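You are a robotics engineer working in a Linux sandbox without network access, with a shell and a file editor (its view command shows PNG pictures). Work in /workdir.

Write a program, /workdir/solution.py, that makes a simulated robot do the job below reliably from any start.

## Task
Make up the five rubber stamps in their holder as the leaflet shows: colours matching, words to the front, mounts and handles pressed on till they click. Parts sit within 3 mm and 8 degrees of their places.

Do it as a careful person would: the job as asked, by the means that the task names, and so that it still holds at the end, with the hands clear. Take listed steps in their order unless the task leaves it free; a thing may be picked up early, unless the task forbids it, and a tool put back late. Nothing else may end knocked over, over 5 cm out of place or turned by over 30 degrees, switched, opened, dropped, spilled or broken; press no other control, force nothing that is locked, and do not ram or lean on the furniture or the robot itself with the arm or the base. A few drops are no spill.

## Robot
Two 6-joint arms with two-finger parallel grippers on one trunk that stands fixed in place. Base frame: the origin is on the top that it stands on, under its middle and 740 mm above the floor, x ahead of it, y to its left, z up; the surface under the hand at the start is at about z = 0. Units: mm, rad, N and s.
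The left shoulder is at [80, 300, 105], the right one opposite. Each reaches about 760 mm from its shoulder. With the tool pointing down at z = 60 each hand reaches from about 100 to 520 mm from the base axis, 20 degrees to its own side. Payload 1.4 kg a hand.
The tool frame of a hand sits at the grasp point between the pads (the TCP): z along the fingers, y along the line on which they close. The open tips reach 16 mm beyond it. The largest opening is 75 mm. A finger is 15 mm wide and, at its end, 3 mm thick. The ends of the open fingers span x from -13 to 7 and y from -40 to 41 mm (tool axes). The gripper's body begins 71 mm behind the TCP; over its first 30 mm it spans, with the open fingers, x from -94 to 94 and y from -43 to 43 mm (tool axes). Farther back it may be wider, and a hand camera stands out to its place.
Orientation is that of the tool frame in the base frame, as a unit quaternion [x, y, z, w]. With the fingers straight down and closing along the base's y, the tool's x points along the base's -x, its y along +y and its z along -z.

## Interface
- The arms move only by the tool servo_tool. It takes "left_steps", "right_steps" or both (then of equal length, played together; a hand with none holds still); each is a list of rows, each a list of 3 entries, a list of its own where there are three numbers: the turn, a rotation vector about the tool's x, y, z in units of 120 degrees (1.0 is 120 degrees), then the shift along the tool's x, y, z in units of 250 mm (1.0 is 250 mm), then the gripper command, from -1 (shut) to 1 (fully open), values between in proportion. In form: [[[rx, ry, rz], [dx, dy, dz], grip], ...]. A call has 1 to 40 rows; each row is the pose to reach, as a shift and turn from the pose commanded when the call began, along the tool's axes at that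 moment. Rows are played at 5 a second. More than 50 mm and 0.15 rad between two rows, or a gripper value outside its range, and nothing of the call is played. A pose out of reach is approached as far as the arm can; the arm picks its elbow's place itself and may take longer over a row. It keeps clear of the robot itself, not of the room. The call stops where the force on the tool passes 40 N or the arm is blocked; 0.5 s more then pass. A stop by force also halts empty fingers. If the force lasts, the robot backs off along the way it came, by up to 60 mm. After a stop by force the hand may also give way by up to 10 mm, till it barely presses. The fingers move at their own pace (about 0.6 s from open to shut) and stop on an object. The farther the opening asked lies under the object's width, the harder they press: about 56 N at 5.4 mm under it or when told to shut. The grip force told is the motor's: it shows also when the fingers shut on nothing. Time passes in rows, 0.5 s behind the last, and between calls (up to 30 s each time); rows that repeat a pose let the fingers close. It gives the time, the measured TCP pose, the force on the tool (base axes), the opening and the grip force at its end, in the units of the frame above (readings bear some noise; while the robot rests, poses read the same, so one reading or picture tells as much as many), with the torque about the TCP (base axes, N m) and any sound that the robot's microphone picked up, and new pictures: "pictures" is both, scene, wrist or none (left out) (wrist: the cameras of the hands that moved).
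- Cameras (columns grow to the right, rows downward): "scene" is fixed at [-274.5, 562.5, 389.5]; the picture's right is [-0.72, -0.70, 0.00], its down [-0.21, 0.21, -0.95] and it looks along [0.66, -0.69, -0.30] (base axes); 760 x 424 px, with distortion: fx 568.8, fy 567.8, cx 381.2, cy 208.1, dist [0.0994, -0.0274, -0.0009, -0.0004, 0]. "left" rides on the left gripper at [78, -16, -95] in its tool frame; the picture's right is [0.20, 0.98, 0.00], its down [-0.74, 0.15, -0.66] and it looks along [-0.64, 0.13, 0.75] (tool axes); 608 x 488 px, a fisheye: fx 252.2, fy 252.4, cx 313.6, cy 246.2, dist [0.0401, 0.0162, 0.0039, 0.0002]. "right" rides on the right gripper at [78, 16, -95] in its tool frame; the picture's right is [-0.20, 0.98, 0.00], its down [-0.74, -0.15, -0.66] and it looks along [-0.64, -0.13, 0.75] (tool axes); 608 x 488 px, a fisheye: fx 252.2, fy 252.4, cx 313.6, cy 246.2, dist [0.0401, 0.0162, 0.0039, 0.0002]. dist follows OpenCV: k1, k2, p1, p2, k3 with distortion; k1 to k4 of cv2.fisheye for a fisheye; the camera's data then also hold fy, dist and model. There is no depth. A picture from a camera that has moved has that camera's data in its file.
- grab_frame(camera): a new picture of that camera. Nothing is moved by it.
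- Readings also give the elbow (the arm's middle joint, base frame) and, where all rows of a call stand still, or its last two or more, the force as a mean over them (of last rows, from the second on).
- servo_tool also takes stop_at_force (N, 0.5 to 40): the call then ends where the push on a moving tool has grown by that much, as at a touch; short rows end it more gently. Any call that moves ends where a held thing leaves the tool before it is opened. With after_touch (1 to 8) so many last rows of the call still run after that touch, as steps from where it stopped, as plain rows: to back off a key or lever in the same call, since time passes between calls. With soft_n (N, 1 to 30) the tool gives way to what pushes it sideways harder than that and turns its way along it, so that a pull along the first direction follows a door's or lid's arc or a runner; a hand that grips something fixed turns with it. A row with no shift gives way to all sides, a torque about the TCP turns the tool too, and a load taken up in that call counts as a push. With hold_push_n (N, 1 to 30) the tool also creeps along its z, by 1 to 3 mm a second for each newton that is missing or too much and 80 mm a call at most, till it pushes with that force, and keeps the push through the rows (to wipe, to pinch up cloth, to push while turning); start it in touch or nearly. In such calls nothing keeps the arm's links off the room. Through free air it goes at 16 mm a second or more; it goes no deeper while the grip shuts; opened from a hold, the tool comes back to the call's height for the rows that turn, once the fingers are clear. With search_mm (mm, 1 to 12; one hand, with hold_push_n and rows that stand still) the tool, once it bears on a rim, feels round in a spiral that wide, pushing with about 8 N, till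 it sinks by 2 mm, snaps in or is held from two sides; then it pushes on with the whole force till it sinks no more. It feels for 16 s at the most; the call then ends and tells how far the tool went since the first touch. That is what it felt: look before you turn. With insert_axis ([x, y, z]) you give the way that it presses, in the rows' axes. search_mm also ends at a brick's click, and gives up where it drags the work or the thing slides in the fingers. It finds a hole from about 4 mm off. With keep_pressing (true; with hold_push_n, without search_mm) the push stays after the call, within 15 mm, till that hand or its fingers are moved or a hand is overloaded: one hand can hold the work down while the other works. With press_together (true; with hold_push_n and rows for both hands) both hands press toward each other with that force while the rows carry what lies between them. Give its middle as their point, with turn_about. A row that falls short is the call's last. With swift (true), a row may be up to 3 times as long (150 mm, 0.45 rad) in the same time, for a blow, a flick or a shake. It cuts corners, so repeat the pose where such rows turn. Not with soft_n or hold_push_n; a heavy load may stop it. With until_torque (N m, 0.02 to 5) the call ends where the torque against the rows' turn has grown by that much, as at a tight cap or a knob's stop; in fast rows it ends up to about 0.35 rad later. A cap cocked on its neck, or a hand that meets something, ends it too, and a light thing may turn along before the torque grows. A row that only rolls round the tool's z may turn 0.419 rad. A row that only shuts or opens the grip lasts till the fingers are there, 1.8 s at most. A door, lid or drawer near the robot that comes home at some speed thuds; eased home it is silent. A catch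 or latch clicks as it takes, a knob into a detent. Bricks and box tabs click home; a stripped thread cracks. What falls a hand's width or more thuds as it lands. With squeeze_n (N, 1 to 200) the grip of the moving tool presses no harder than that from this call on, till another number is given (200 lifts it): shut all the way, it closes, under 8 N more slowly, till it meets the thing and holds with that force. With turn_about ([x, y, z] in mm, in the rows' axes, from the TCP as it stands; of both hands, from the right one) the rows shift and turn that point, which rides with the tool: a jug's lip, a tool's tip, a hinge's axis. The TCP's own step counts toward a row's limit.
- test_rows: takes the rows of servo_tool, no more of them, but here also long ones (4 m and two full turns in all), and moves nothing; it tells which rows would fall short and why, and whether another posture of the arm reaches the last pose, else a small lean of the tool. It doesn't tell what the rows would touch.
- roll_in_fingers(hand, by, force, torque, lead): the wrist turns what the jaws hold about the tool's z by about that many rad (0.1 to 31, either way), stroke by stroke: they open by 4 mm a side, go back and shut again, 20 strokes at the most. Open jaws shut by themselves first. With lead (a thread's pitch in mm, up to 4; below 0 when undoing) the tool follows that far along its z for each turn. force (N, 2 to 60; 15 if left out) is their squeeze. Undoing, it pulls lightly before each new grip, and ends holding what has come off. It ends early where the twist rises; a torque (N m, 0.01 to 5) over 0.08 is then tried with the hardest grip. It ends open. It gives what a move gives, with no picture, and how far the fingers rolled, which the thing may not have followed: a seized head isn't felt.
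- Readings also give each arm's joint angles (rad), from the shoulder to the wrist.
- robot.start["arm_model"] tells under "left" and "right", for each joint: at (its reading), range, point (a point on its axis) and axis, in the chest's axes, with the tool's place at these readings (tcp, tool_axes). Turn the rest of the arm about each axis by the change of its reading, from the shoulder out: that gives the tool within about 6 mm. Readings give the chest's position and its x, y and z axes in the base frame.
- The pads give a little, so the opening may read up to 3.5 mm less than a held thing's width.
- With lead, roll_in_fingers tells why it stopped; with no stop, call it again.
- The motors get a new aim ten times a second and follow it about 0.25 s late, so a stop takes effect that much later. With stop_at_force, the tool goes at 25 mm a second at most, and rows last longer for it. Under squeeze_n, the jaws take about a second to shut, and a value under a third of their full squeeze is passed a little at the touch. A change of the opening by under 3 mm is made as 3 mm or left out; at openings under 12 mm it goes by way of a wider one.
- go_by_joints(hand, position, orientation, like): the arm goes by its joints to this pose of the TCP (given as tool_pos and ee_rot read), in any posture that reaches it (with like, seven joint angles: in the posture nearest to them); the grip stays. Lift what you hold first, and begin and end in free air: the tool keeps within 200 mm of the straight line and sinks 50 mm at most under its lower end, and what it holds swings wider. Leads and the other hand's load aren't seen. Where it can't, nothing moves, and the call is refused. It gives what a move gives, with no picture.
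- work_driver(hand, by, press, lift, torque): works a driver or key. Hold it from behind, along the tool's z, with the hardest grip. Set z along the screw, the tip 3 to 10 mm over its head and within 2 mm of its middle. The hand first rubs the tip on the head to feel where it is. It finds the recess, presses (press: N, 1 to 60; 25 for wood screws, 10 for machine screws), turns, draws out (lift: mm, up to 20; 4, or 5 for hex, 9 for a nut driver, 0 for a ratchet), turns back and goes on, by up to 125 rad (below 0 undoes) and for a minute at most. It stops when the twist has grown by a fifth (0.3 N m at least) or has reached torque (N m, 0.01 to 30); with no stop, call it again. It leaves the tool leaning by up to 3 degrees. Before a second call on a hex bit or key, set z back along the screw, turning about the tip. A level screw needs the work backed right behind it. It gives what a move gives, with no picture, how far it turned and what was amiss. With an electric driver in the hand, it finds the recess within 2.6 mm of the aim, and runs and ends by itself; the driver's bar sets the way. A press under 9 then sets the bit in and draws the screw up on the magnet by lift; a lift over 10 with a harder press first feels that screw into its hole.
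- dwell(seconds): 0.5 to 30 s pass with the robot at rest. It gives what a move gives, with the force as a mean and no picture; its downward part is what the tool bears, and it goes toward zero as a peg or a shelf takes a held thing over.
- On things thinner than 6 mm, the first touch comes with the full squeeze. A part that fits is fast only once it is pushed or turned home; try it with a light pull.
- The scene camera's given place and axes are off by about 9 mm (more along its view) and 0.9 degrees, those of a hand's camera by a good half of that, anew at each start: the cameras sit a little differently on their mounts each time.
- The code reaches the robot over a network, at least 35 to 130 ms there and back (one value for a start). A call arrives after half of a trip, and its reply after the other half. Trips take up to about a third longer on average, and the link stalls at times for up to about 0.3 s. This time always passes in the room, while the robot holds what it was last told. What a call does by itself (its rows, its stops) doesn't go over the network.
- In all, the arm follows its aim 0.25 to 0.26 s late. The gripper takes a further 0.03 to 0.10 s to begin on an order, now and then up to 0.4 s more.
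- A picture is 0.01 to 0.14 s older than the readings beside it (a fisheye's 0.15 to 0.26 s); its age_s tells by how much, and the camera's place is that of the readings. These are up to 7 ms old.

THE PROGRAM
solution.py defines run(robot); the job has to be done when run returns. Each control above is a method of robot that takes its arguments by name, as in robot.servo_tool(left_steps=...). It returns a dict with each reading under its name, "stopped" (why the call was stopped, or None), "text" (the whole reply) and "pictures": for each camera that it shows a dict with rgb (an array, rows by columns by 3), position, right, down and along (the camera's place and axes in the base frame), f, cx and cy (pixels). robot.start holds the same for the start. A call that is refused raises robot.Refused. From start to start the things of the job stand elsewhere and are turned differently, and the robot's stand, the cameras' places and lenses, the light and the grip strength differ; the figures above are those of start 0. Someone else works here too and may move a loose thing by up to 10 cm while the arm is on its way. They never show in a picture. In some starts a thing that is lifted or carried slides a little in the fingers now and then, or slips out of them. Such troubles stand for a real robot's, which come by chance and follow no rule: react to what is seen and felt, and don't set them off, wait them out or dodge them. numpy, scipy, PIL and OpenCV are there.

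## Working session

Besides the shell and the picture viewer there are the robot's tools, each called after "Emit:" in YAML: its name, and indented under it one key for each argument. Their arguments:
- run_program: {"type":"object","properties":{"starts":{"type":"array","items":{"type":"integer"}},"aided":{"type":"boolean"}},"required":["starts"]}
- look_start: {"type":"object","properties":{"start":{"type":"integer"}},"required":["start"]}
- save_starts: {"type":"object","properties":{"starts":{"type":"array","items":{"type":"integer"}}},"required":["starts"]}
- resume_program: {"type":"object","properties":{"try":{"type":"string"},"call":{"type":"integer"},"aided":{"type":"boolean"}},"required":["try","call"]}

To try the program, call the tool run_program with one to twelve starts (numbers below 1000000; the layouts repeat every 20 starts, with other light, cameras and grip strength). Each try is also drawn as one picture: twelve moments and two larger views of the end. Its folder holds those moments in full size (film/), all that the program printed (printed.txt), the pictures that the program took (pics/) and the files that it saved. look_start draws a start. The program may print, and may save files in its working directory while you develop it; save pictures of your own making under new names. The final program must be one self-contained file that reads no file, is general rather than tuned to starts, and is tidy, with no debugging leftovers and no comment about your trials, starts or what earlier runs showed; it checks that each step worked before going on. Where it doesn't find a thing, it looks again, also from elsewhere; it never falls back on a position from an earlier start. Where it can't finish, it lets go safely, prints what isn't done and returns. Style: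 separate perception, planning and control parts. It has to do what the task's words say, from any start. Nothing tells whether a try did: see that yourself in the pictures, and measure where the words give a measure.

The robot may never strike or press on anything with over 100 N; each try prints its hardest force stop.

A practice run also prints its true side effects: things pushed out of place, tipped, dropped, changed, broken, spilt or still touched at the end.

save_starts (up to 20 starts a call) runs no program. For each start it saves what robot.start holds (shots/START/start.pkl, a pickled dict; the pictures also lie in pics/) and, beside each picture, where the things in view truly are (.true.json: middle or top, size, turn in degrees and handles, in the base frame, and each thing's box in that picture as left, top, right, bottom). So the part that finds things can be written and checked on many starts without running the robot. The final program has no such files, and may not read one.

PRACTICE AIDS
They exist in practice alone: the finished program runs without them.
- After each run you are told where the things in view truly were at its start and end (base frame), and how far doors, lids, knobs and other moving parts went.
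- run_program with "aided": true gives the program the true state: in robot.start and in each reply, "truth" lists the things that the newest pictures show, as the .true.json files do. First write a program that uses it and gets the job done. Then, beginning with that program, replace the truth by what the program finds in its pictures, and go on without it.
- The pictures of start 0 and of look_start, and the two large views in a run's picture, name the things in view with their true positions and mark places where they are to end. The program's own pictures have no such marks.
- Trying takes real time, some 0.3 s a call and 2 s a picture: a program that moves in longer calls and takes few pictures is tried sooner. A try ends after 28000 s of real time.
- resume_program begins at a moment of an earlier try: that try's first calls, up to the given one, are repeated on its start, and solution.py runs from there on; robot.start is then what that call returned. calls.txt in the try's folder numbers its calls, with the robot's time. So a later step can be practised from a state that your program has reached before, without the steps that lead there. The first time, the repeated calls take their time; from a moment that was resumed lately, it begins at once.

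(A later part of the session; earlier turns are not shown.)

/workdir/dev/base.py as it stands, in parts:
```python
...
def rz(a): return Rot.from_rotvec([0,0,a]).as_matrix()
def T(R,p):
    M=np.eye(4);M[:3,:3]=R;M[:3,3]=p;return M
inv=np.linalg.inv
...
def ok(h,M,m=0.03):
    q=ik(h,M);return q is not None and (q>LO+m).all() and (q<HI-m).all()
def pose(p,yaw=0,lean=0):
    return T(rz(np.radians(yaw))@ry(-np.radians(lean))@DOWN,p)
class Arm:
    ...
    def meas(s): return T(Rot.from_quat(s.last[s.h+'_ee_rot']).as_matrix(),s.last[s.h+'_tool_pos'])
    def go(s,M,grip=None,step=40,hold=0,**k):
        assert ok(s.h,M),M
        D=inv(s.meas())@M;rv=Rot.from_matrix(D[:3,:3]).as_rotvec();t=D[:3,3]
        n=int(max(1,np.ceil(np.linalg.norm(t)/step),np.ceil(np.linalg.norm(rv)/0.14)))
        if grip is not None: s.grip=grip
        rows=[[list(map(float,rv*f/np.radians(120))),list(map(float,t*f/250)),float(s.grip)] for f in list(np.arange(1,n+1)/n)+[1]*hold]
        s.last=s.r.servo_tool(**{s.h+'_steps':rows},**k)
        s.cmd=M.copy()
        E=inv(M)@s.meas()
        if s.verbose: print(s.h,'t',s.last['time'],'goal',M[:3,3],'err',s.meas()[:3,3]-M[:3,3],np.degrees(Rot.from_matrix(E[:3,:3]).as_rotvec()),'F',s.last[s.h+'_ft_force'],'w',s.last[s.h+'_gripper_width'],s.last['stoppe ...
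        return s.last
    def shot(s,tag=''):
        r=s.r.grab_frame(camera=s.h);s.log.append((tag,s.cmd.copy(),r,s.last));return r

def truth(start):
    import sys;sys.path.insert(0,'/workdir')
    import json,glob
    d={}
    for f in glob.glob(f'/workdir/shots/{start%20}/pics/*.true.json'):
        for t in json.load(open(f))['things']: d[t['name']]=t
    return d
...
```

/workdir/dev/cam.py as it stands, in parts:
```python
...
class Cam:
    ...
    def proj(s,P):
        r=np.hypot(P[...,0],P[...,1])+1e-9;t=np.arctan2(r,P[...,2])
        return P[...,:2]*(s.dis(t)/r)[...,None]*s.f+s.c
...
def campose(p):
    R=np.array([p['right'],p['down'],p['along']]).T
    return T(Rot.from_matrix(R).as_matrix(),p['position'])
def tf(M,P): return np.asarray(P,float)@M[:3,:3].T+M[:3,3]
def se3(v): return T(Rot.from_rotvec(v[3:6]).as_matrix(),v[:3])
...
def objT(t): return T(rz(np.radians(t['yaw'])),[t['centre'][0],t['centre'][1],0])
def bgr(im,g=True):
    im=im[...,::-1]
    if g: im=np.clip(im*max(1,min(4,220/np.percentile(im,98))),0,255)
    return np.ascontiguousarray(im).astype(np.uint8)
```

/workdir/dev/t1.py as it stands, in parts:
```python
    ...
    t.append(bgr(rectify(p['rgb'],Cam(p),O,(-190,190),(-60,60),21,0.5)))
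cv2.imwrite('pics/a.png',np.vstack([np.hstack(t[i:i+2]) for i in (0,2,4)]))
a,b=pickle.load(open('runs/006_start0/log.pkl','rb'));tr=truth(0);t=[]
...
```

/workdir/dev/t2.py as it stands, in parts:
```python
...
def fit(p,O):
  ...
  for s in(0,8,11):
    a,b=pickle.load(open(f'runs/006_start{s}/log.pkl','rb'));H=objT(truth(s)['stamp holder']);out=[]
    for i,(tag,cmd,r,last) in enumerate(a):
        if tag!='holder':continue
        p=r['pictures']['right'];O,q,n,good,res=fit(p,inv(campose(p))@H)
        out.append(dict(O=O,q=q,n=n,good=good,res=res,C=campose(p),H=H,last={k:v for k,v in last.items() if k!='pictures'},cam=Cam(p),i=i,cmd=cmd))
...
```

```bash
cd /workdir && cat > dev/t8.py <<'E'
from cam import *
a,b=pickle.load(open('runs/006_start11/log.pkl','rb'));t=[]
for h,l,ks in(('right',a,(0,2,4)),('left',b,(0,))):
  for k in ks:
    tag,cmd,r,last=l[k];p=r['pictures'][h];print(last[h+'_gripper_width'])
    im=(255*(p['rgb'][...,::-1]/255.)**0.6).astype(np.uint8)[160:450,110:570]
    im=cv2.resize(im,None,fx=2,fy=2,interpolation=cv2.INTER_CUBIC)
    for x in range(150,570,50): cv2.line(im,((x-110)*2,0),((x-110)*2,8),(255,0,255));cv2.putText(im,str(x),((x-110)*2-12,20),0,.4,(255,0,255))
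    for y in range(200,450,50): cv2.line(im,(0,(y-160)*2),(8,(y-160)*2),(255,0,255));cv2.putText(im,str(y),(10,(y-160)*2+4),0,.4,(255,0,255))
    t.append(im)
cv2.imwrite('pics/a.png',np.vstack([np.hstack(t[:2]),np.hstack(t[2:])]))
E
python dev/t8.py
```

```text
75.0
38.0
0.0
75.0
```

View /workdir/pics/a.png

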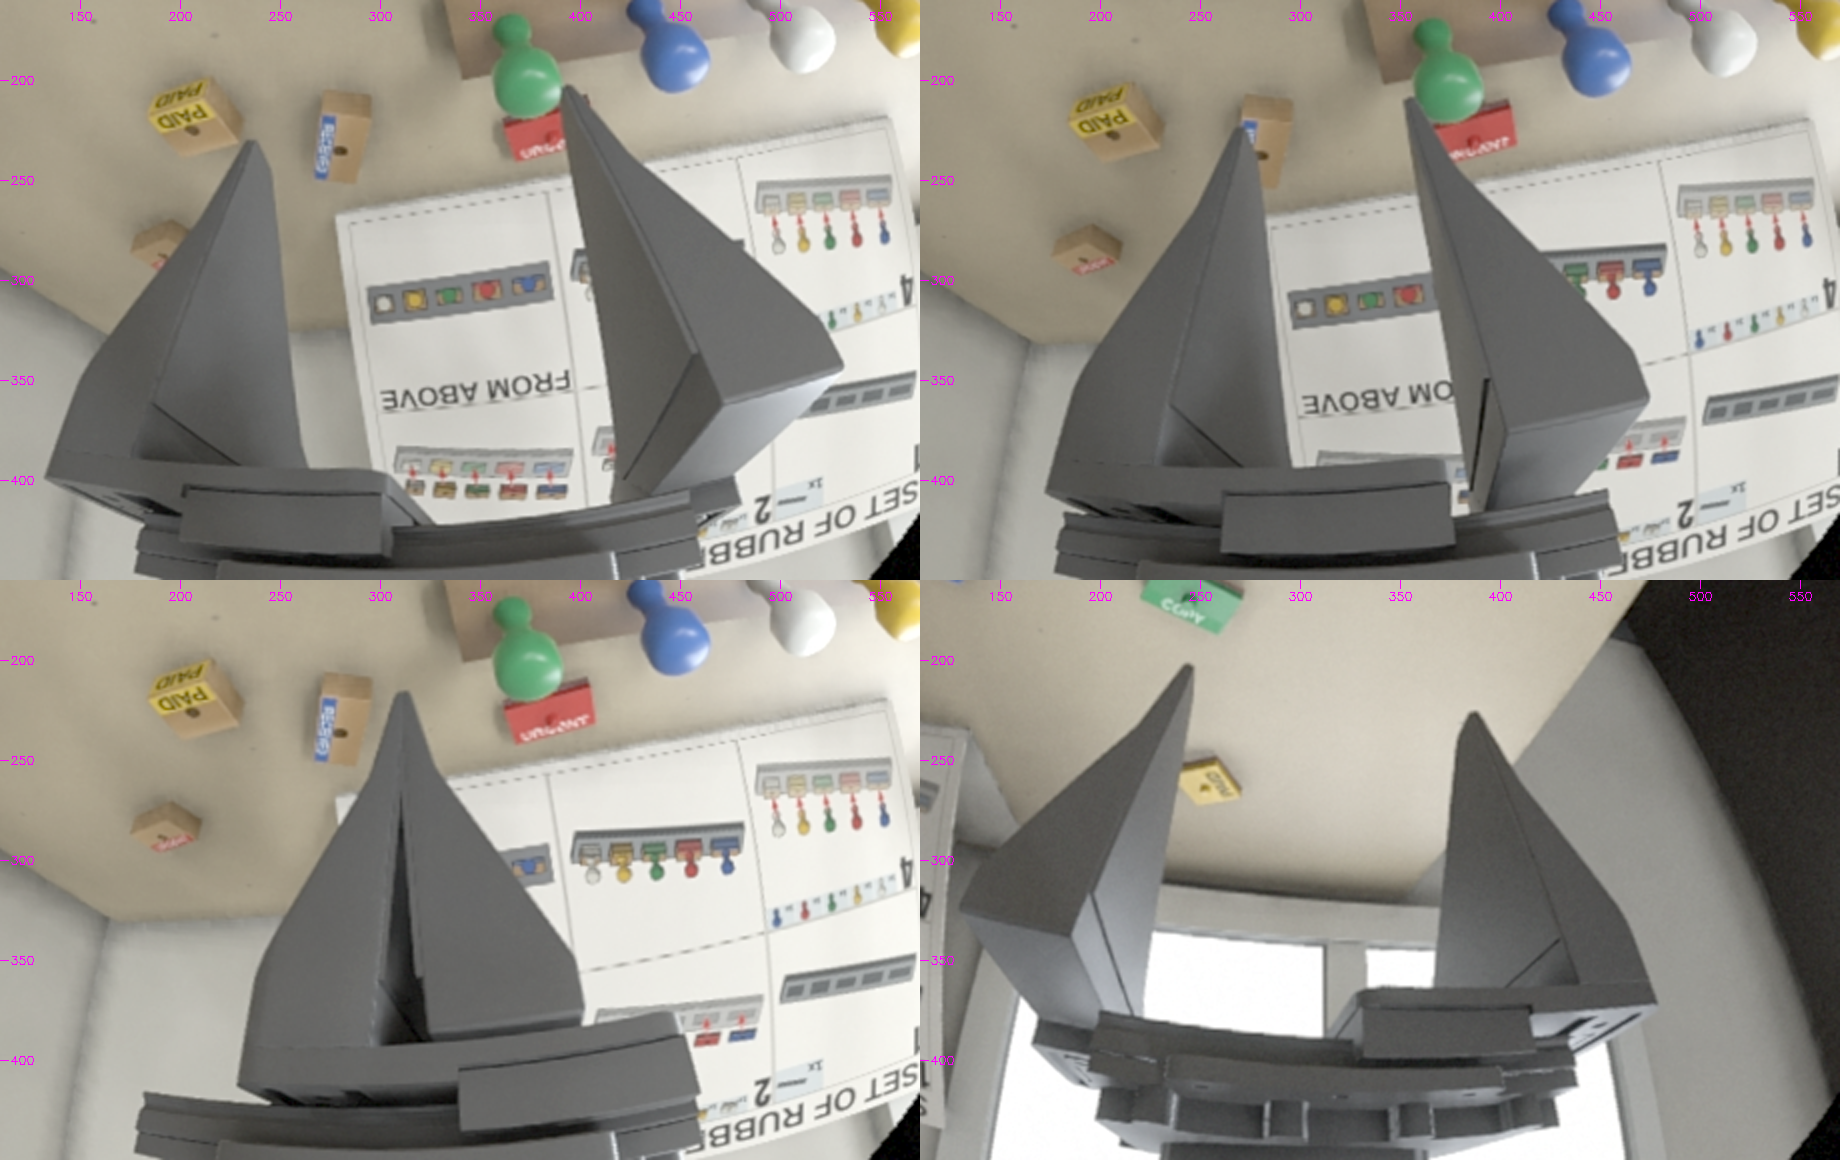

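```bash
cd /workdir && cat > dev/t9.py <<'E'
from cam import *
from scipy.optimize import least_squares
X=T(Rot.from_matrix(np.array([[-.2026,-.7387,-.6429],[.9793,-.1528,-.133],[0,-.6565,.7543]])).as_matrix(),[78,16.2,-95])
a,b=pickle.load(open('runs/006_start11/log.pkl','rb'));cam=Cam(a[0][2]['pictures']['right'])
V=dict(A=[(-75,250,141),(75,566,86),(-38,321,127),(38,488,98),(0,402,111)],B=[(-75,258,143),(75,562,92),(-38,327,130)],
C=[(-75,271,170),(75,563,118),(-38,338,152),(38,486,130)],E=[(-75,196,228),(75,630,157),(-38,280,205),(38,542,172),(-.01,372,190),(.01,437,185)],
F=[(-75,80,380),(75,822,318),(-38,155,385),(38,713,349),(-.01,257,395),(.01,577,375)],G=[(75,843,366),(38,729,398),(.01,584,426)],H=[(75,722,404),(38,587,432),(.01,431,452)],
I=[(-75,153,404),(75,695,352),(-38,250,404),(38,570,378)],J=[(-75,240,464),(75,624,478),(-38,322,466)])
def f(v):
    Xc=inv(X@se3(np.r_[v[0],v[1],v[2],np.radians(v[3:6])]));r=[(v[:6]-[-.6,-.5,10.6,-.25,.15,.13])*[.5,3,3,5,5,5]]
    for k,(n,obs) in enumerate(V.items()):
        x,t,z=v[6+3*k:9+3*k]
        for w,u,vv in obs: r.append(cam.proj(tf(Xc,[x,w/2+np.sign(w)*t,z]))-[u/2+110-.25,vv/2+160-.25])
    return np.concatenate(r)
r=least_squares(f,np.zeros(6+3*len(V)),method='lm');print(r.x[:6],r.fun.std())
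for k,n in enumerate(V):print(n,r.x[6+3*k:9+3*k])
E
python dev/t9.py
```

```text
[ 0.48 -0.5  10.6  -0.47 -0.79 -0.42] 2.484195235498589
A [10.65 -0.68  4.11]
B [ 9.82 -2.27  3.39]
C [ 1.12 -1.73  5.32]
E [  8.23   6.34 -18.25]
F [  4.2   25.22 -55.71]
G [  7.68  24.11 -65.26]
H [  7.98   4.81 -66.32]
I [  5.74   4.41 -57.75]
J [ -7.34  -5.74 -65.98]
```

```bash
cd /workdir && cat >> dev/t9.py <<'E'
res=r.fun[6:].reshape(-1,2);i=0
for n,obs in V.items(): print(n,res[i:i+len(obs)].ravel());i+=len(obs)
for s in range(20):
    st=pickle.load(open(f'shots/{s}/start.pkl','rb'))
Xc=inv(X);print(cam.proj(tf(Xc,[[0,-37.5,16],[0,37.5,16],[5,-37.5,16],[5,37.5,16],[5,-37.5,8],[5,37.5,8]])).ravel())
E
python dev/t9.py | tail -10; python - <<'E'
import cv2,numpy as np
t=[]
for s in range(20):
    im=cv2.imread(f'/workdir/shots/{s}/pics/000_right.png')[170:290,200:420]
    im=(255*(im/255.)**0.7).astype(np.uint8);im[::50,::5]=255;im[::5,::50]=255
    t.append(cv2.resize(im,None,fx=1.6,fy=1.6,interpolation=cv2.INTER_CUBIC))
cv2.imwrite('/workdir/pics/a.png',np.vstack([np.hstack(t[i:i+5]) for i in range(0,20,5)]))
E
```

```text
A [-0.13 -0.95  2.19  0.17  1.08 -0.65 -0.93  0.38  0.35  0.54]
B [-0.83 -0.2   1.04  0.19  1.75 -0.33]
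C [-0.67 -2.36  1.07  0.63  1.17  0.85 -0.17  0.52]
E [ 1.94 -4.59  2.14 -0.12 -0.92  1.6  -2.03 -0.41 -1.01  2.71 -0.42  0.5 ]
F [-1.12  3.42 -4.54  1.2  -1.53  3.25 -3.77 -1.48 -5.12 -0.56  1.   -2.89]
G [ 0.78  0.2  -1.16  0.04  0.48 -0.25]
H [ 1.09  0.95 -1.46  0.46  0.67 -1.47]
I [ 0.54 -2.6   1.36  2.26  0.1  -1.13 -0.36  0.78]
J [ -3.54   5.52   1.71 -11.59   6.68   6.59]
[249.12 233.83 382.24 211.52 246.   226.97 381.84 203.66 242.95 235.93 385.28 212.09]
```

View /workdir/pics/a.png

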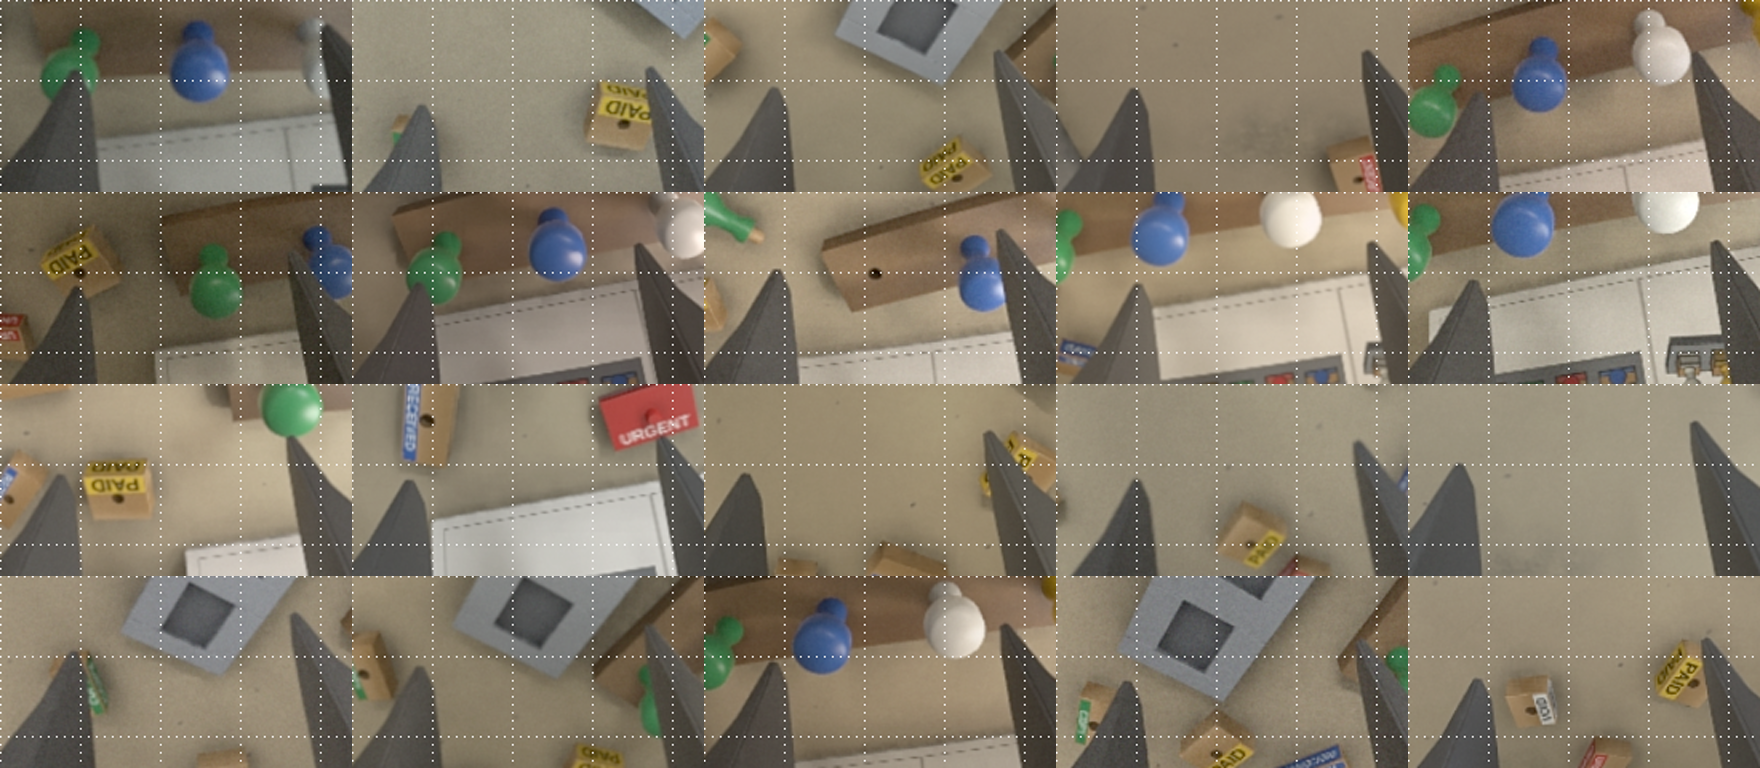

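```bash
cd /workdir && cat > solution.py <<'E'
import sys;sys.path.insert(0,'/workdir/dev')
from base import *
def run(robot):
    a=Arm(robot,'right');b=Arm(robot,'left');a.verbose=True
    a.go(pose([260,-250,130],0,10),hold=1)
    for lean in (-25,0,0,25):
        a.go(pose([247,-238,70],0,lean),grip=-1,hold=3);a.shot('holder')
        a.go(pose([247,-238,45],0,lean),hold=1);a.shot('holder')
        a.go(pose([247,-238,15],0,lean),step=2,stop_at_force=5);a.shot('touch');print(a.last['text'].split('chest')[0].split('left_tool')[0],a.last['text'].split('chest axes')[1][55:])
        a.go(a.meas()@T(np.eye(3),[0,0,-35]))
    a.go(pose([200,-100,110],20,0),grip=1,hold=1)
    a.go(pose([200,-20,70],0,0),grip=1,hold=1);a.shot('side')
    for p,l in(([200,130,80],20),([200,120,50],35)):
        b.go(pose([250,180,120],-60,10));b.go(pose(p,-90,l),hold=2);b.shot('side')
    pickle.dump((a.log,b.log),open('log.pkl','wb'))
E
```

```text
(no output)
```

Emit:
run_program:
  starts: [11]

```text
start 11: the program ran to its end; ended at 40 s after 38 calls; force stops 0; side effects: none; picture: runs/007_start11/film.png
truly, at the start (base frame, mm): stamp holder middle [247.0, -220.0, 10.0], turned -90.0 degrees; blue stamp die middle [325.0, 70.0, 8.0], turned -23.0 degrees; red stamp die middle [435.0, -243.0, 8.0], turned 98.0 degrees; green stamp die middle [352.0, 196.0, 8.0], turned 67.0 degrees; yellow stamp die middle [506.0, 209.0, 8.0], turned -151.0 degrees; white stamp die middle [210.0, 173.0, 8.0], turned 151.0 degrees; received stamp mount middle [408.0, -359.0, 9.0], turned -26.0 degrees; blue stamp handle middle [352.0, -198.0, 35.0], turned -90.0 degrees; urgent stamp mount middle [485.0, -535.0, 9.0], turned 105.0 degrees; red stamp handle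 middle [352.0, -12.0, 35.0], turned -90.0 degrees; copy stamp mount middle [166.0, -317.0, 9.0], turned -71.0 degrees; green stamp handle middle [352.0, -260.0, 35.0], turned -90.0 degrees; paid stamp mount middle [370.0, -431.0, 9.0], turned -87.0 degrees; yellow stamp handle middle [352.0, -74.0, 35.0], turned -90.0 degrees; void stamp mount middle [155.0, -419.0, 9.0], turned -78.0 degrees; white stamp handle middle [352.0, -136.0, 35.0], turned -90.0 degrees
truly, at the end (base frame, mm): stamp holder middle [247.0, -220.0, 10.0], turned -90.0 degrees; blue stamp die middle [325.0, 70.0, 8.0], turned -23.0 degrees; red stamp die middle [435.0, -243.0, 8.0], turned 98.0 degrees; green stamp die middle [352.0, 196.0, 8.0], turned 67.0 degrees; yellow stamp die middle [506.0, 209.0, 8.0], turned -151.0 degrees; white stamp die middle [210.0, 173.0, 8.0], turned 151.0 degrees; received stamp mount middle [408.0, -359.0, 9.0], turned -26.0 degrees; blue stamp handle middle [352.0, -198.0, 35.0], turned -90.0 degrees; urgent stamp mount middle [485.0, -535.0, 9.0], turned 105.0 degrees; red stamp handle middle [352.0, -12.0, 35.0], turned -90.0 degrees; copy stamp mount middle [166.0, -317.0, 9.0], turned -71.0 degrees; green stamp handle middle [352.0, -260.0, 35.0], turned -90.0 degrees; paid stamp mount middle [370.0, -431.0, 9.0], turned -87.0 degrees; yellow stamp handle middle [352.0, -74.0, 35.0], turned -90.0 degrees; void stamp mount middle [155.0, -419.0, 9.0], turned -78.0 degrees; white stamp handle middle [352.0, -136.0, 35.0], turned -90.0 degrees
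6  1.5 -1.1] [-0.34  0.46 -0.11] F [0.6, -0.2, 0.5] w 0.0 None
right t 11.3 goal [ 247. -238.   45.] err [-0.9  0.1  1.3] [-0.11 -0.23  0.  ] F [0.6, 0.0, 0.2] w 0.0 None
right t 14.2 goal [ 247. -238.   15.] err [-0.3 -0.1 17.7] [-0.11  0.    0.11] F [-0.2, -0.2, 0.1] w 0.0 stopped in row 10 (right hand): the force on the tool changed by as much as was asked; the commanded pose now lies on the row's line, as far along as the tool got
time: 14.2
 topped in row 10 (right hand): the force on the tool changed by as much as was asked; the commanded pose now lies on the row's line, as far along as the tool got
right t 15.2 goal [ 246.7  -238.17   67.7 ] err [-0.8  -0.43 -1.9 ] [ 0.11  0.23 -0.11] F [0.2, -0.4, -1.9] w 0.0 None
right t 16.7 goal [ 247. -238.   70.] err [ 0.5 -0.7 -0.4] [0.   0.11 0.  ] F [-0.2, -0.7, 0.1] w 0.0 None
right t 17.9 goal [ 247. -238.   45.] err [ 1.5 -1.   2.8] [ 0.   -0.46  0.  ] F [-0.3, 0.7, 0.5] w 0.0 None
right t 20.8 goal [ 247. -238.   15.] err [ 0.3  1.1 17.6] [-0.11 -0.46  0.11] F [-0.4, 1.0, 0.2] w 0.0 stopped in row 11 (right hand): the force on the tool changed by as much as was asked; the commanded pose now lies on the row's line, as far along as the tool got
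time: 20.8
 topped in row 11 (right hand): the force on the tool changed by as much as was asked; the commanded pose now lies on the row's line, as far along as the tool got
right t 21.9 goal [ 247.02 -236.97   67.6 ] err [-1.32  0.47 -1.8 ] [ 0.46  0.23 -0.  ] F [0.4, -0.8, -1.3] w 0.0 None
right t 23.9 goal [ 247. -238.   70.] err [1.1 0.1 1.9] [-0.25  0.29 -0.06] F [1.0, 0.2, 0.3] w 0.0 None
right t 25.1 goal [ 247. -238.   45.] err [-1.1 -0.1  0.7] [-0.05 -0.29 -0.22] F [-0.6, -1.3, -0.9] w 0.0 None
right t 27.5 goal [ 247. -238.   15.] err [ 0.8  0.9 19.9] [ 0.05 -0.29  0.22] F [0.3, -0.6, 0.1] w 0.0 stopped in row 8 (right hand): the force on the tool changed by as much as was asked; the commanded pose now lies on the row's line, as far along as the tool got
time: 27.5
 topped in row 8 (right hand): the force on the tool changed by as much as was asked; the commanded pose now lies on the row's line, as far along as the tool got
right t 28.6 goal [ 232.85 -237.07   66.54] err [-1.45 -0.13 -3.14] [ 0.11  0.22 -0.03] F [0.4, -0.8, -1.1] w 0.0 None
right t 30.4 goal [ 200. -100.  110.] err [ 1.2 -2.2  1.8] [ 0.08 -0.45  0.08] F [-1.5, -1.8, -1.9] w 75.0 None
right t 31.9 goal [200. -20.  70.] err [-0.4 -1.2  1.9] [0.23 0.23 0.  ] F [-0.9, -2.0, -1.1] w 75.0 None
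```

```bash
cd /workdir && cat > dev/t10.py <<'E'
from t2 import *
X=T(Rot.from_matrix(np.array([[-.2026,-.7387,-.6429],[.9793,-.1528,-.133],[0,-.6565,.7543]])).as_matrix(),[78,16.2,-95])@se3([-.6,-.5,10.6,-.004,.003,.002])
a,b=pickle.load(open('runs/007_start11/log.pkl','rb'));H=objT(truth(11)['stamp holder'])
for tag,cmd,r,last in a[:-1]:
    p=r['pictures']['right'];O,q,n,good,res=fit(p,inv(campose(p))@H);M=H@inv(O)@inv(X)
    print(tag,(abs(res)<.7).mean().round(2),last['right_tool_pos'],M[:3,3],M[:3,2],'plane in tool',np.round(M[2,:3],3),(M[2,3]-21).round(2))
t=[cv2.resize((255*(r['pictures']['left']['rgb'][...,::-1]/255.)**0.6).astype(np.uint8)[::-1,::-1][60:400,130:460],None,fx=2.4,fy=2.4,interpolation=cv2.INTER_CUBIC) for _,_,r,_ in b]
cv2.imwrite('pics/a.png',np.hstack(t))
E
python dev/t10.py
```

```text
holder 0.98 [246.3, -239.5, 68.9] [ 247.   -240.58   65.22] [-0.4  -0.03 -0.91] plane in tool [ 0.4  -0.04 -0.91] 44.22
holder 0.98 [248.9, -238.4, 53.8] [ 249.71 -239.72   50.53] [-0.4  -0.03 -0.91] plane in tool [ 0.4  -0.04 -0.91] 29.53
touch 0.98 [246.9, -239.1, 55.6] [ 247.68 -240.22   52.25] [-0.42 -0.03 -0.91] plane in tool [ 0.42 -0.04 -0.91] 31.25
holder 0.98 [248.6, -236.5, 68.9] [ 249.65 -238.6    65.34] [-0.01 -0.02 -1.  ] plane in tool [ 0.01 -0.02 -1.  ] 44.34
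holder 0.96 [246.1, -237.9, 46.3] [ 247.22 -240.12   42.91] [ 0.01 -0.02 -1.  ] plane in tool [-0.01 -0.02 -1.  ] 21.91
touch 0.96 [246.7, -238.1, 32.7] [ 247.72 -239.87   29.22] [ 0.   -0.02 -1.  ] plane in tool [-0.01 -0.02 -1.  ] 8.22
holder 0.98 [247.5, -238.7, 69.6] [ 248.45 -239.89   65.93] [ 0.   -0.02 -1.  ] plane in tool [-0.   -0.02 -1.  ] 44.93
holder 0.96 [248.5, -239.0, 47.8] [ 249.14 -240.55   44.37] [ 0.01 -0.02 -1.  ] plane in tool [-0.01 -0.02 -1.  ] 23.37
touch 0.96 [247.3, -236.9, 32.6] [ 248.31 -238.91   29.26] [ 0.01 -0.02 -1.  ] plane in tool [-0.01 -0.02 -1.  ] 8.26
holder 1.0 [248.1, -237.9, 71.9] [ 250.12 -240.31   67.96] [ 0.42 -0.01 -0.91] plane in tool [-0.42  0.   -0.91] 46.96
holder 0.98 [245.9, -238.1, 45.7] [ 248.14 -240.95   41.65] [ 0.43 -0.02 -0.9 ] plane in tool [-0.43 -0.01 -0.9 ] 20.65
touch 0.98 [247.8, -237.1, 34.9] [ 249.96 -239.85   30.77] [ 0.43 -0.02 -0.9 ] plane in tool [-0.43 -0.   -0.9 ] 9.77
```

View /workdir/pics/a.png

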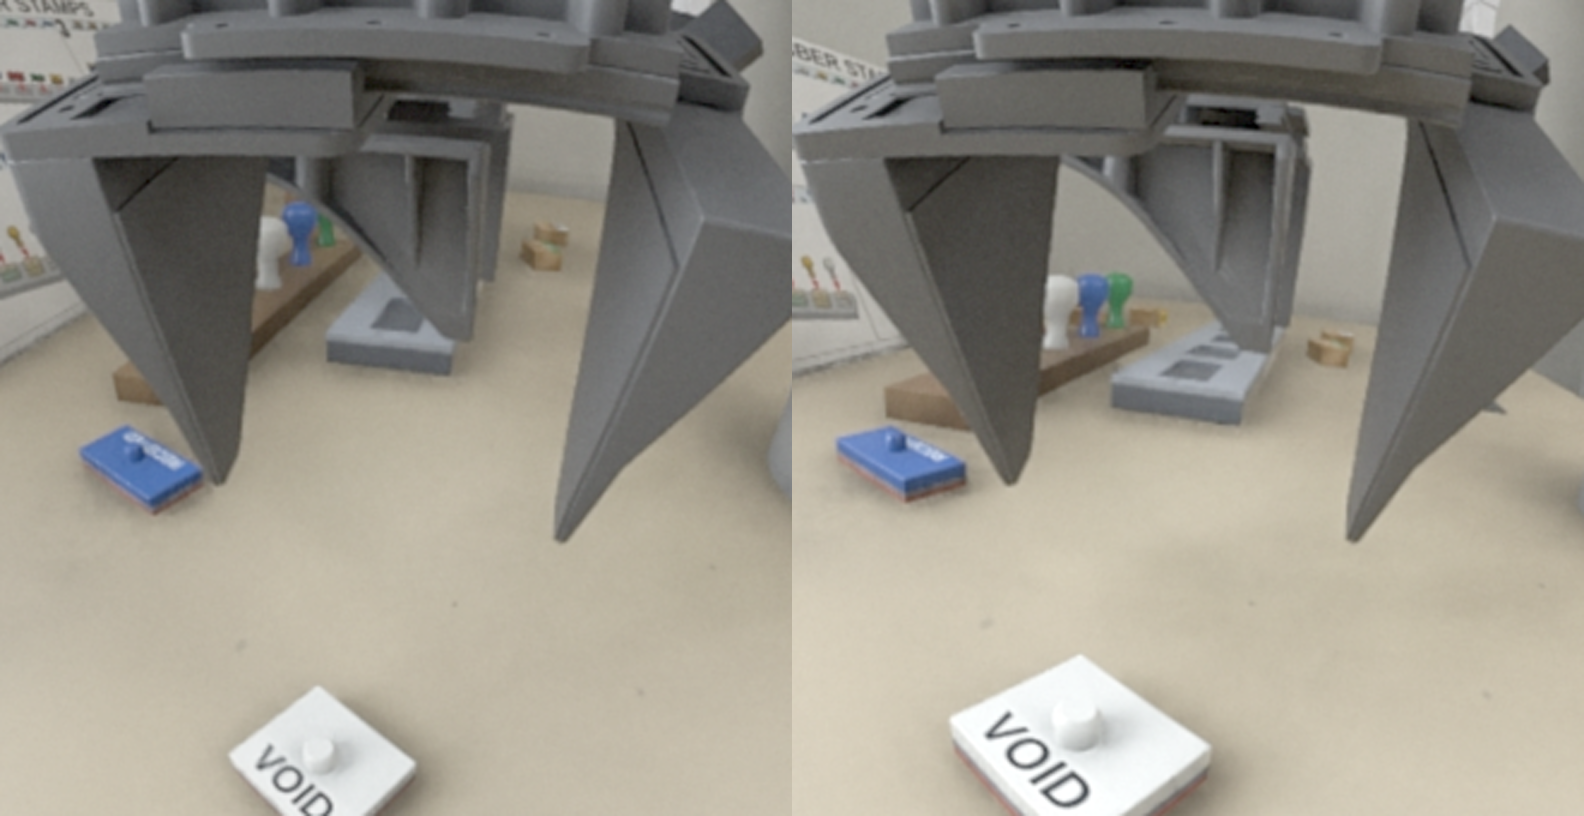

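```bash
cd /workdir && cat > dev/t11.py <<'E'
from cam import *
from scipy.optimize import least_squares
XR=T(Rot.from_matrix(np.array([[-.2026,-.7387,-.6429],[.9793,-.1528,-.133],[0,-.6565,.7543]])).as_matrix(),[78,16.2,-95])
XL=T(np.diag([1,-1,1]),[0,0,0])@XR@T(np.diag([-1,1,1]),[0,0,0]);XN=dict(left=XL,right=XR)
V0=np.array([[-48,2,-40],[-6,0,16],[4,0,16],[4,3,15],[4,7,-7],[0,26,-46.]])
NS=[16,4,2,8,14]
def pts(V,w):
    P=[];D=[];N=[]
    for sg in(-1,1):
        W=np.c_[V[:,0],sg*(w/2+V[:,1]),V[:,2]]
        for a,b,n in zip(W[:-1],W[1:],NS):
            for s in (np.arange(n)+.5)/n: P.append(a+(b-a)*s);D.append((b-a)/np.linalg.norm(b-a));N.append(sg)
    return np.array(P),np.array(D),np.array(N)
def geo(cam,O,V,w):
    P,D,N=pts(V,w);uv=cam.proj(tf(O,P));t=cam.proj(tf(O,P+D))-uv;t/=np.linalg.norm(t,axis=1)[:,None]
    return uv,np.c_[t[:,1],-t[:,0]]*N[:,None],t
def meas(g,cam,O,V,w,S):
    uv,n,t=geo(cam,O,V,w);s=np.arange(-S-1,S+1.01,.5);pr=0
    for al in(-1,0,1):
        q=(uv[:,None]+n[:,None]*s[None,:,None]+t[:,None]*al).astype(np.float32);pr=pr+cv2.remap(g,q[...,0],q[...,1],cv2.INTER_CUBIC)
    sc=(pr[:,2:]-pr[:,:-2])/pr.mean(1,keepdims=True);s=s[1:-1]
    j=np.argmax((sc*np.exp(-(s/S)**2/2))[:,1:-1],1)+1;r=np.arange(len(uv))
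    a,b,c=sc[r,j-1],sc[r,j],sc[r,j+1];off=s[j]+0.5*np.clip(0.5*(a-c)/np.minimum(a-2*b+c,-1e-6),-1,1)
    return uv+n*off[:,None],n,b>0.08
obs=[]
for s in range(20):
    st=pickle.load(open(f'shots/{s}/start.pkl','rb'));obs.append((s,'right',st['pictures']['right'],st['right_gripper_width']))
for s in(0,8,11):
    a,b=pickle.load(open(f'runs/006_start{s}/log.pkl','rb'))
    for h,l in(('right',a),('left',b)):
        for k in(0,1,2): obs.append((s,h,l[k][2]['pictures'][h],l[k][3][h+'_gripper_width']))
keys=sorted({o[:2] for o in obs});mo={k:np.zeros(6) for k in keys};cam=Cam(obs[0][2])
G=[cv2.GaussianBlur(o[2]['rgb'].astype(np.float32).mean(2),(0,0),.6) for o in obs]
Of=lambda k,m:inv(XN[k[1]]@se3(m*[1,1,1,.01745,.01745,.01745]))
V=V0.copy()
for k in keys:
    i=[j for j,o in enumerate(obs) if o[:2]==k][0];g=np.log(cv2.GaussianBlur(G[i],(0,0),1.5)+5);best=(-1e9,)
    for dx in range(-14,15,2):
      for dy in range(-14,15,2):
        for dz in range(-21,22,7):
            m=np.array([dx,dy,dz,0,0,0.]);uv,n,t=geo(cam,Of(k,m),V,obs[i][3]);q=np.stack([uv+3*n,uv-3*n]).astype(np.float32);v=cv2.remap(g,q[...,0],q[...,1],cv2.INTER_LINEAR)
            sc=np.clip(v[0]-v[1],-.5,.5).sum()
            if sc>best[0]:best=(sc,m)
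    mo[k]=best[1]
free=np.ones((6,3),bool);free[0,2]=free[5,2]=False;free[1,1]=free[2,1]=False
for S in(8,6,4,3,2,2,2):
    ms=[meas(g,cam,Of(o[:2],mo[o[:2]]),V,o[3],S) for g,o in zip(G,obs)]
    def f(v):
        W=V.copy();W[free]=v[:free.sum()];m=v[free.sum():].reshape(-1,6);r=[]
        for o,(q,n,g) in zip(obs,ms):
            r.append(((cam.proj(tf(Of(o[:2],m[keys.index(o[:2])]),pts(W,o[3])[0]))-q)*n).sum(1)[g])
        r=np.concatenate(r);return r,np.r_[(m/[5,5,7,.5,.5,.5]).ravel(),(W-V0)[free]/8]
    v=np.r_[V[free],np.ravel([mo[k] for k in keys])]
    for it in range(1):
        r,p=f(v);w=np.r_[1/(1+(r/(S/5))**2)/0.5**2,p*0+1];r0=np.r_[r,p]
        J=np.array([(np.r_[f(v+e*1e-3)]-r0)/1e-3 for e in np.eye(len(v))]).T;v=v-np.linalg.solve(J.T@(J*w[:,None]),J.T@(w*r0))
    V[free]=v[:free.sum()];mo=dict(zip(keys,v[free.sum():].reshape(-1,6)));print(S,1.48*np.median(abs(f(v)[0])))
print(V.round(2).tolist())
for k in keys:
    if k[0] in(0,8,11):print(k,mo[k])
print(np.mean(list(mo.values()),0),np.std(list(mo.values()),0));pickle.dump((V,mo),open('dev/fing.pkl','wb'))
E
time python dev/t11.py
```

```text
8 0.30865689458608503
6 0.17780640087311494
4 0.16195480997453146
3 0.15777969660057367
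2 0.1523969325151297
2 0.1513997917555001
2 0.15203648349172627
[[-53.52, 2.44, -40.0], [-7.25, 0.0, 13.4], [6.29, 0.0, 15.39], [7.3, 2.6, 15.08], [7.24, 7.47, -12.2], [7.23, 21.53, -46.0]]
(0, 'left') [-3.1   0.    2.41  0.05 -0.41 -0.17]
(0, 'right') [-5.17  4.76 12.09 -0.34 -0.3   0.32]
(8, 'left') [-3.35  1.69 -5.26 -0.2  -0.27 -0.28]
(8, 'right') [-4.34 -0.11  2.28  0.18 -0.54  0.54]
(11, 'left') [-0.91 -0.8  -0.71 -0.34 -0.05  0.36]
(11, 'right') [-0.52 -2.81 12.61  0.04  0.18  0.11]
[-0.86  0.1   0.39  0.02  0.06 -0.  ] [2.57 2.52 5.66 0.25 0.34 0.34]
real	0m39.706s
user	0m40.185s
sys	0m0.283s
```

```bash
cd /workdir && cat > solution.py <<'E'
import sys;sys.path.insert(0,'/workdir/dev')
from base import *
def run(robot):
    a=Arm(robot,'right');b=Arm(robot,'left');tr=truth(14)
    a.go(pose([300,-560,120],-45,10),hold=1)
    def near(arm,nm,yaws,leans,back,z):
        for y,l in zip(yaws,leans):
            p=np.array(tr[nm]['centre'],float)-rz(np.radians(y))@[back,0,0];p[2]=z
            M=pose(p,y,l);U=pose(p+[0,0,45],y,l)
            if ok(arm.h,M) and ok(arm.h,U): arm.go(U);arm.go(M,hold=2);arm.shot(nm);arm.go(U)
    near(a,'copy stamp mount',(-70,-20,20,-20),(20,25,20,0),0,52)
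    a.go(pose([260,-300,130],0,10),hold=2);a.shot('holder')
    for p,y,l in(([300,-200,130],0,20),([300,-120,100],-20,10),([290,-260,100],20,10),([330,-180,100],0,30),([300,-180,60],0,10)): a.go(pose(p,y,l),hold=2);a.shot('holder')
    a.go(pose([260,-300,130],0,10),hold=2)
    b.go(pose([330,250,130],-20,10))
    near(b,'yellow stamp die',(-60,-10,20,-10),(25,25,20,0),-10,42)
    near(b,'red stamp die',(-60,-10,-30),(25,25,0),-10,42)
    near(b,'red stamp handle',(-75,-45,-20),(15,20,15),5,55)
    for p,y,l in(([450,200,140],-60,25),([520,230,130],-80,25)): b.go(pose(p,y,l),hold=2);b.shot('leaflet')
    pickle.dump((a.log,b.log),open('log.pkl','wb'))
E
cat > dev/t12.py <<'E'
from cam import *
import glob
a,b=pickle.load(open(sorted(glob.glob('runs/*start14/log.pkl'))[-1],'rb'));tr=truth(14);t=[];u=[]
for h,l in(('right',a),('left',b)):
  for tag,cmd,r,last in l:
    p=r['pictures'][h]
    if tag in tr:
        uv=Cam(p).proj(tf(inv(campose(p)),tr[tag]['centre']))
        im=cv2.getRectSubPix(p['rgb'],(150,124),(float(uv[0]),float(uv[1])))
        t.append(cv2.resize(bgr(im)[::-1,::-1],None,fx=2.5,fy=2.5,interpolation=cv2.INTER_CUBIC))
    else:u.append(bgr(p['rgb'])[::-1,::-1])
while len(t)%5:t.append(t[0]*0)
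cv2.imwrite('pics/b.png',np.vstack([np.hstack(t[i:i+5]) for i in range(0,len(t),5)]));cv2.imwrite('pics/a.png',np.hstack(u[-3:]))
E
```

```text
(no output)
```

Emit:
run_program:
  starts: [14]

```text
start 14: the program crashed; ended at 69 s after 65 calls; force stops 0; side effects: none; picture: runs/008_start14/film.png
truly, at the start (base frame, mm): stamp holder middle [324.0, -185.0, 10.0], turned -89.0 degrees; blue stamp die middle [348.0, 87.0, 8.0], turned 28.0 degrees; red stamp die middle [399.0, 166.0, 8.0], turned -102.0 degrees; green stamp die middle [480.0, -308.0, 8.0], turned -65.0 degrees; yellow stamp die middle [254.0, 191.0, 8.0], turned -119.0 degrees; white stamp die middle [241.0, -217.0, 8.0], turned 15.0 degrees; received stamp mount middle [533.0, -472.0, 9.0], turned -114.0 degrees; blue stamp handle middle [407.0, -304.0, 35.0], turned -92.0 degrees; urgent stamp mount middle [422.0, -627.0, 9.0], turned -72.0 degrees; red stamp handle middle [461.0, -10.0, 11.0], turned 101.0 degrees; copy stamp mount middle [225.0, -471.0, 9.0], turned -114.0 degrees; green stamp handle middle [406.0, -366.0, 35.0], turned -92.0 degrees; paid stamp mount middle [369.0, -461.0, 9.0], turned -66.0 degrees; yellow stamp handle middle [411.0, -180.0, 35.0], turned -92.0 degrees; void stamp mount middle [440.0, -468.0, 9.0], turned -89.0 degrees; white stamp handle middle [409.0, -242.0, 35.0], turned -92.0 degrees
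truly, at the end (base frame, mm): stamp holder middle [324.0, -185.0, 10.0], turned -89.0 degrees; blue stamp die middle [348.0, 87.0, 8.0], turned 28.0 degrees; red stamp die middle [399.0, 166.0, 8.0], turned -102.0 degrees; green stamp die middle [480.0, -308.0, 8.0], turned -65.0 degrees; yellow stamp die middle [254.0, 191.0, 8.0], turned -119.0 degrees; white stamp die middle [241.0, -217.0, 8.0], turned 15.0 degrees; received stamp mount middle [533.0, -472.0, 9.0], turned -114.0 degrees; blue stamp handle middle [407.0, -304.0, 35.0], turned -92.0 degrees; urgent stamp mount middle [422.0, -627.0, 9.0], turned -72.0 degrees; red stamp handle middle [461.0, -10.0, 11.0], turned 101.0 degrees; copy stamp mount middle [225.0, -471.0, 9.0], turned -114.0 degrees; green stamp handle middle [406.0, -366.0, 35.0], turned -92.0 degrees; paid stamp mount middle [369.0, -461.0, 9.0], turned -66.0 degrees; yellow stamp handle middle [411.0, -180.0, 35.0], turned -92.0 degrees; void stamp mount middle [440.0, -468.0, 9.0], turned -89.0 degrees; white stamp handle middle [409.0, -242.0, 35.0], turned -92.0 degrees
Traceback (most recent call last):
  File "solution.py", line 19, in run
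    for p,y,l in(([450,200,140],-60,25),([520,230,130],-80,25)): b.go(pose(p,y,l),hold=2);b.shot('leaflet')
                                                                 ~~~~^^^^^^^^^^^^^^^^^^^^
  File "/workdir/dev/base.py", line 34, in go
    assert ok(s.h,M),M
           ~~^^^^^^^
AssertionError: [[ -0.16   0.98   0.07 520.  ]
 [  0.89   0.17  -0.42 230.  ]
 [ -0.42   0.    -0.91 130.  ]
 [  0.     0.     0.     1.  ]]
```

```bash
cd /workdir && python dev/t12.py
```

```text
Traceback (most recent call last):
  File "/workdir/dev/t12.py", line 3, in <module>
    a,b=pickle.load(open(sorted(glob.glob('runs/*start14/log.pkl'))[-1],'rb'));tr=truth(14);t=[];u=[]
                         ~~~~~~~~~~~~~~~~~~~~~~~~~~~~~~~~~~~~~~~~~~^^^^
IndexError: list index out of range
```

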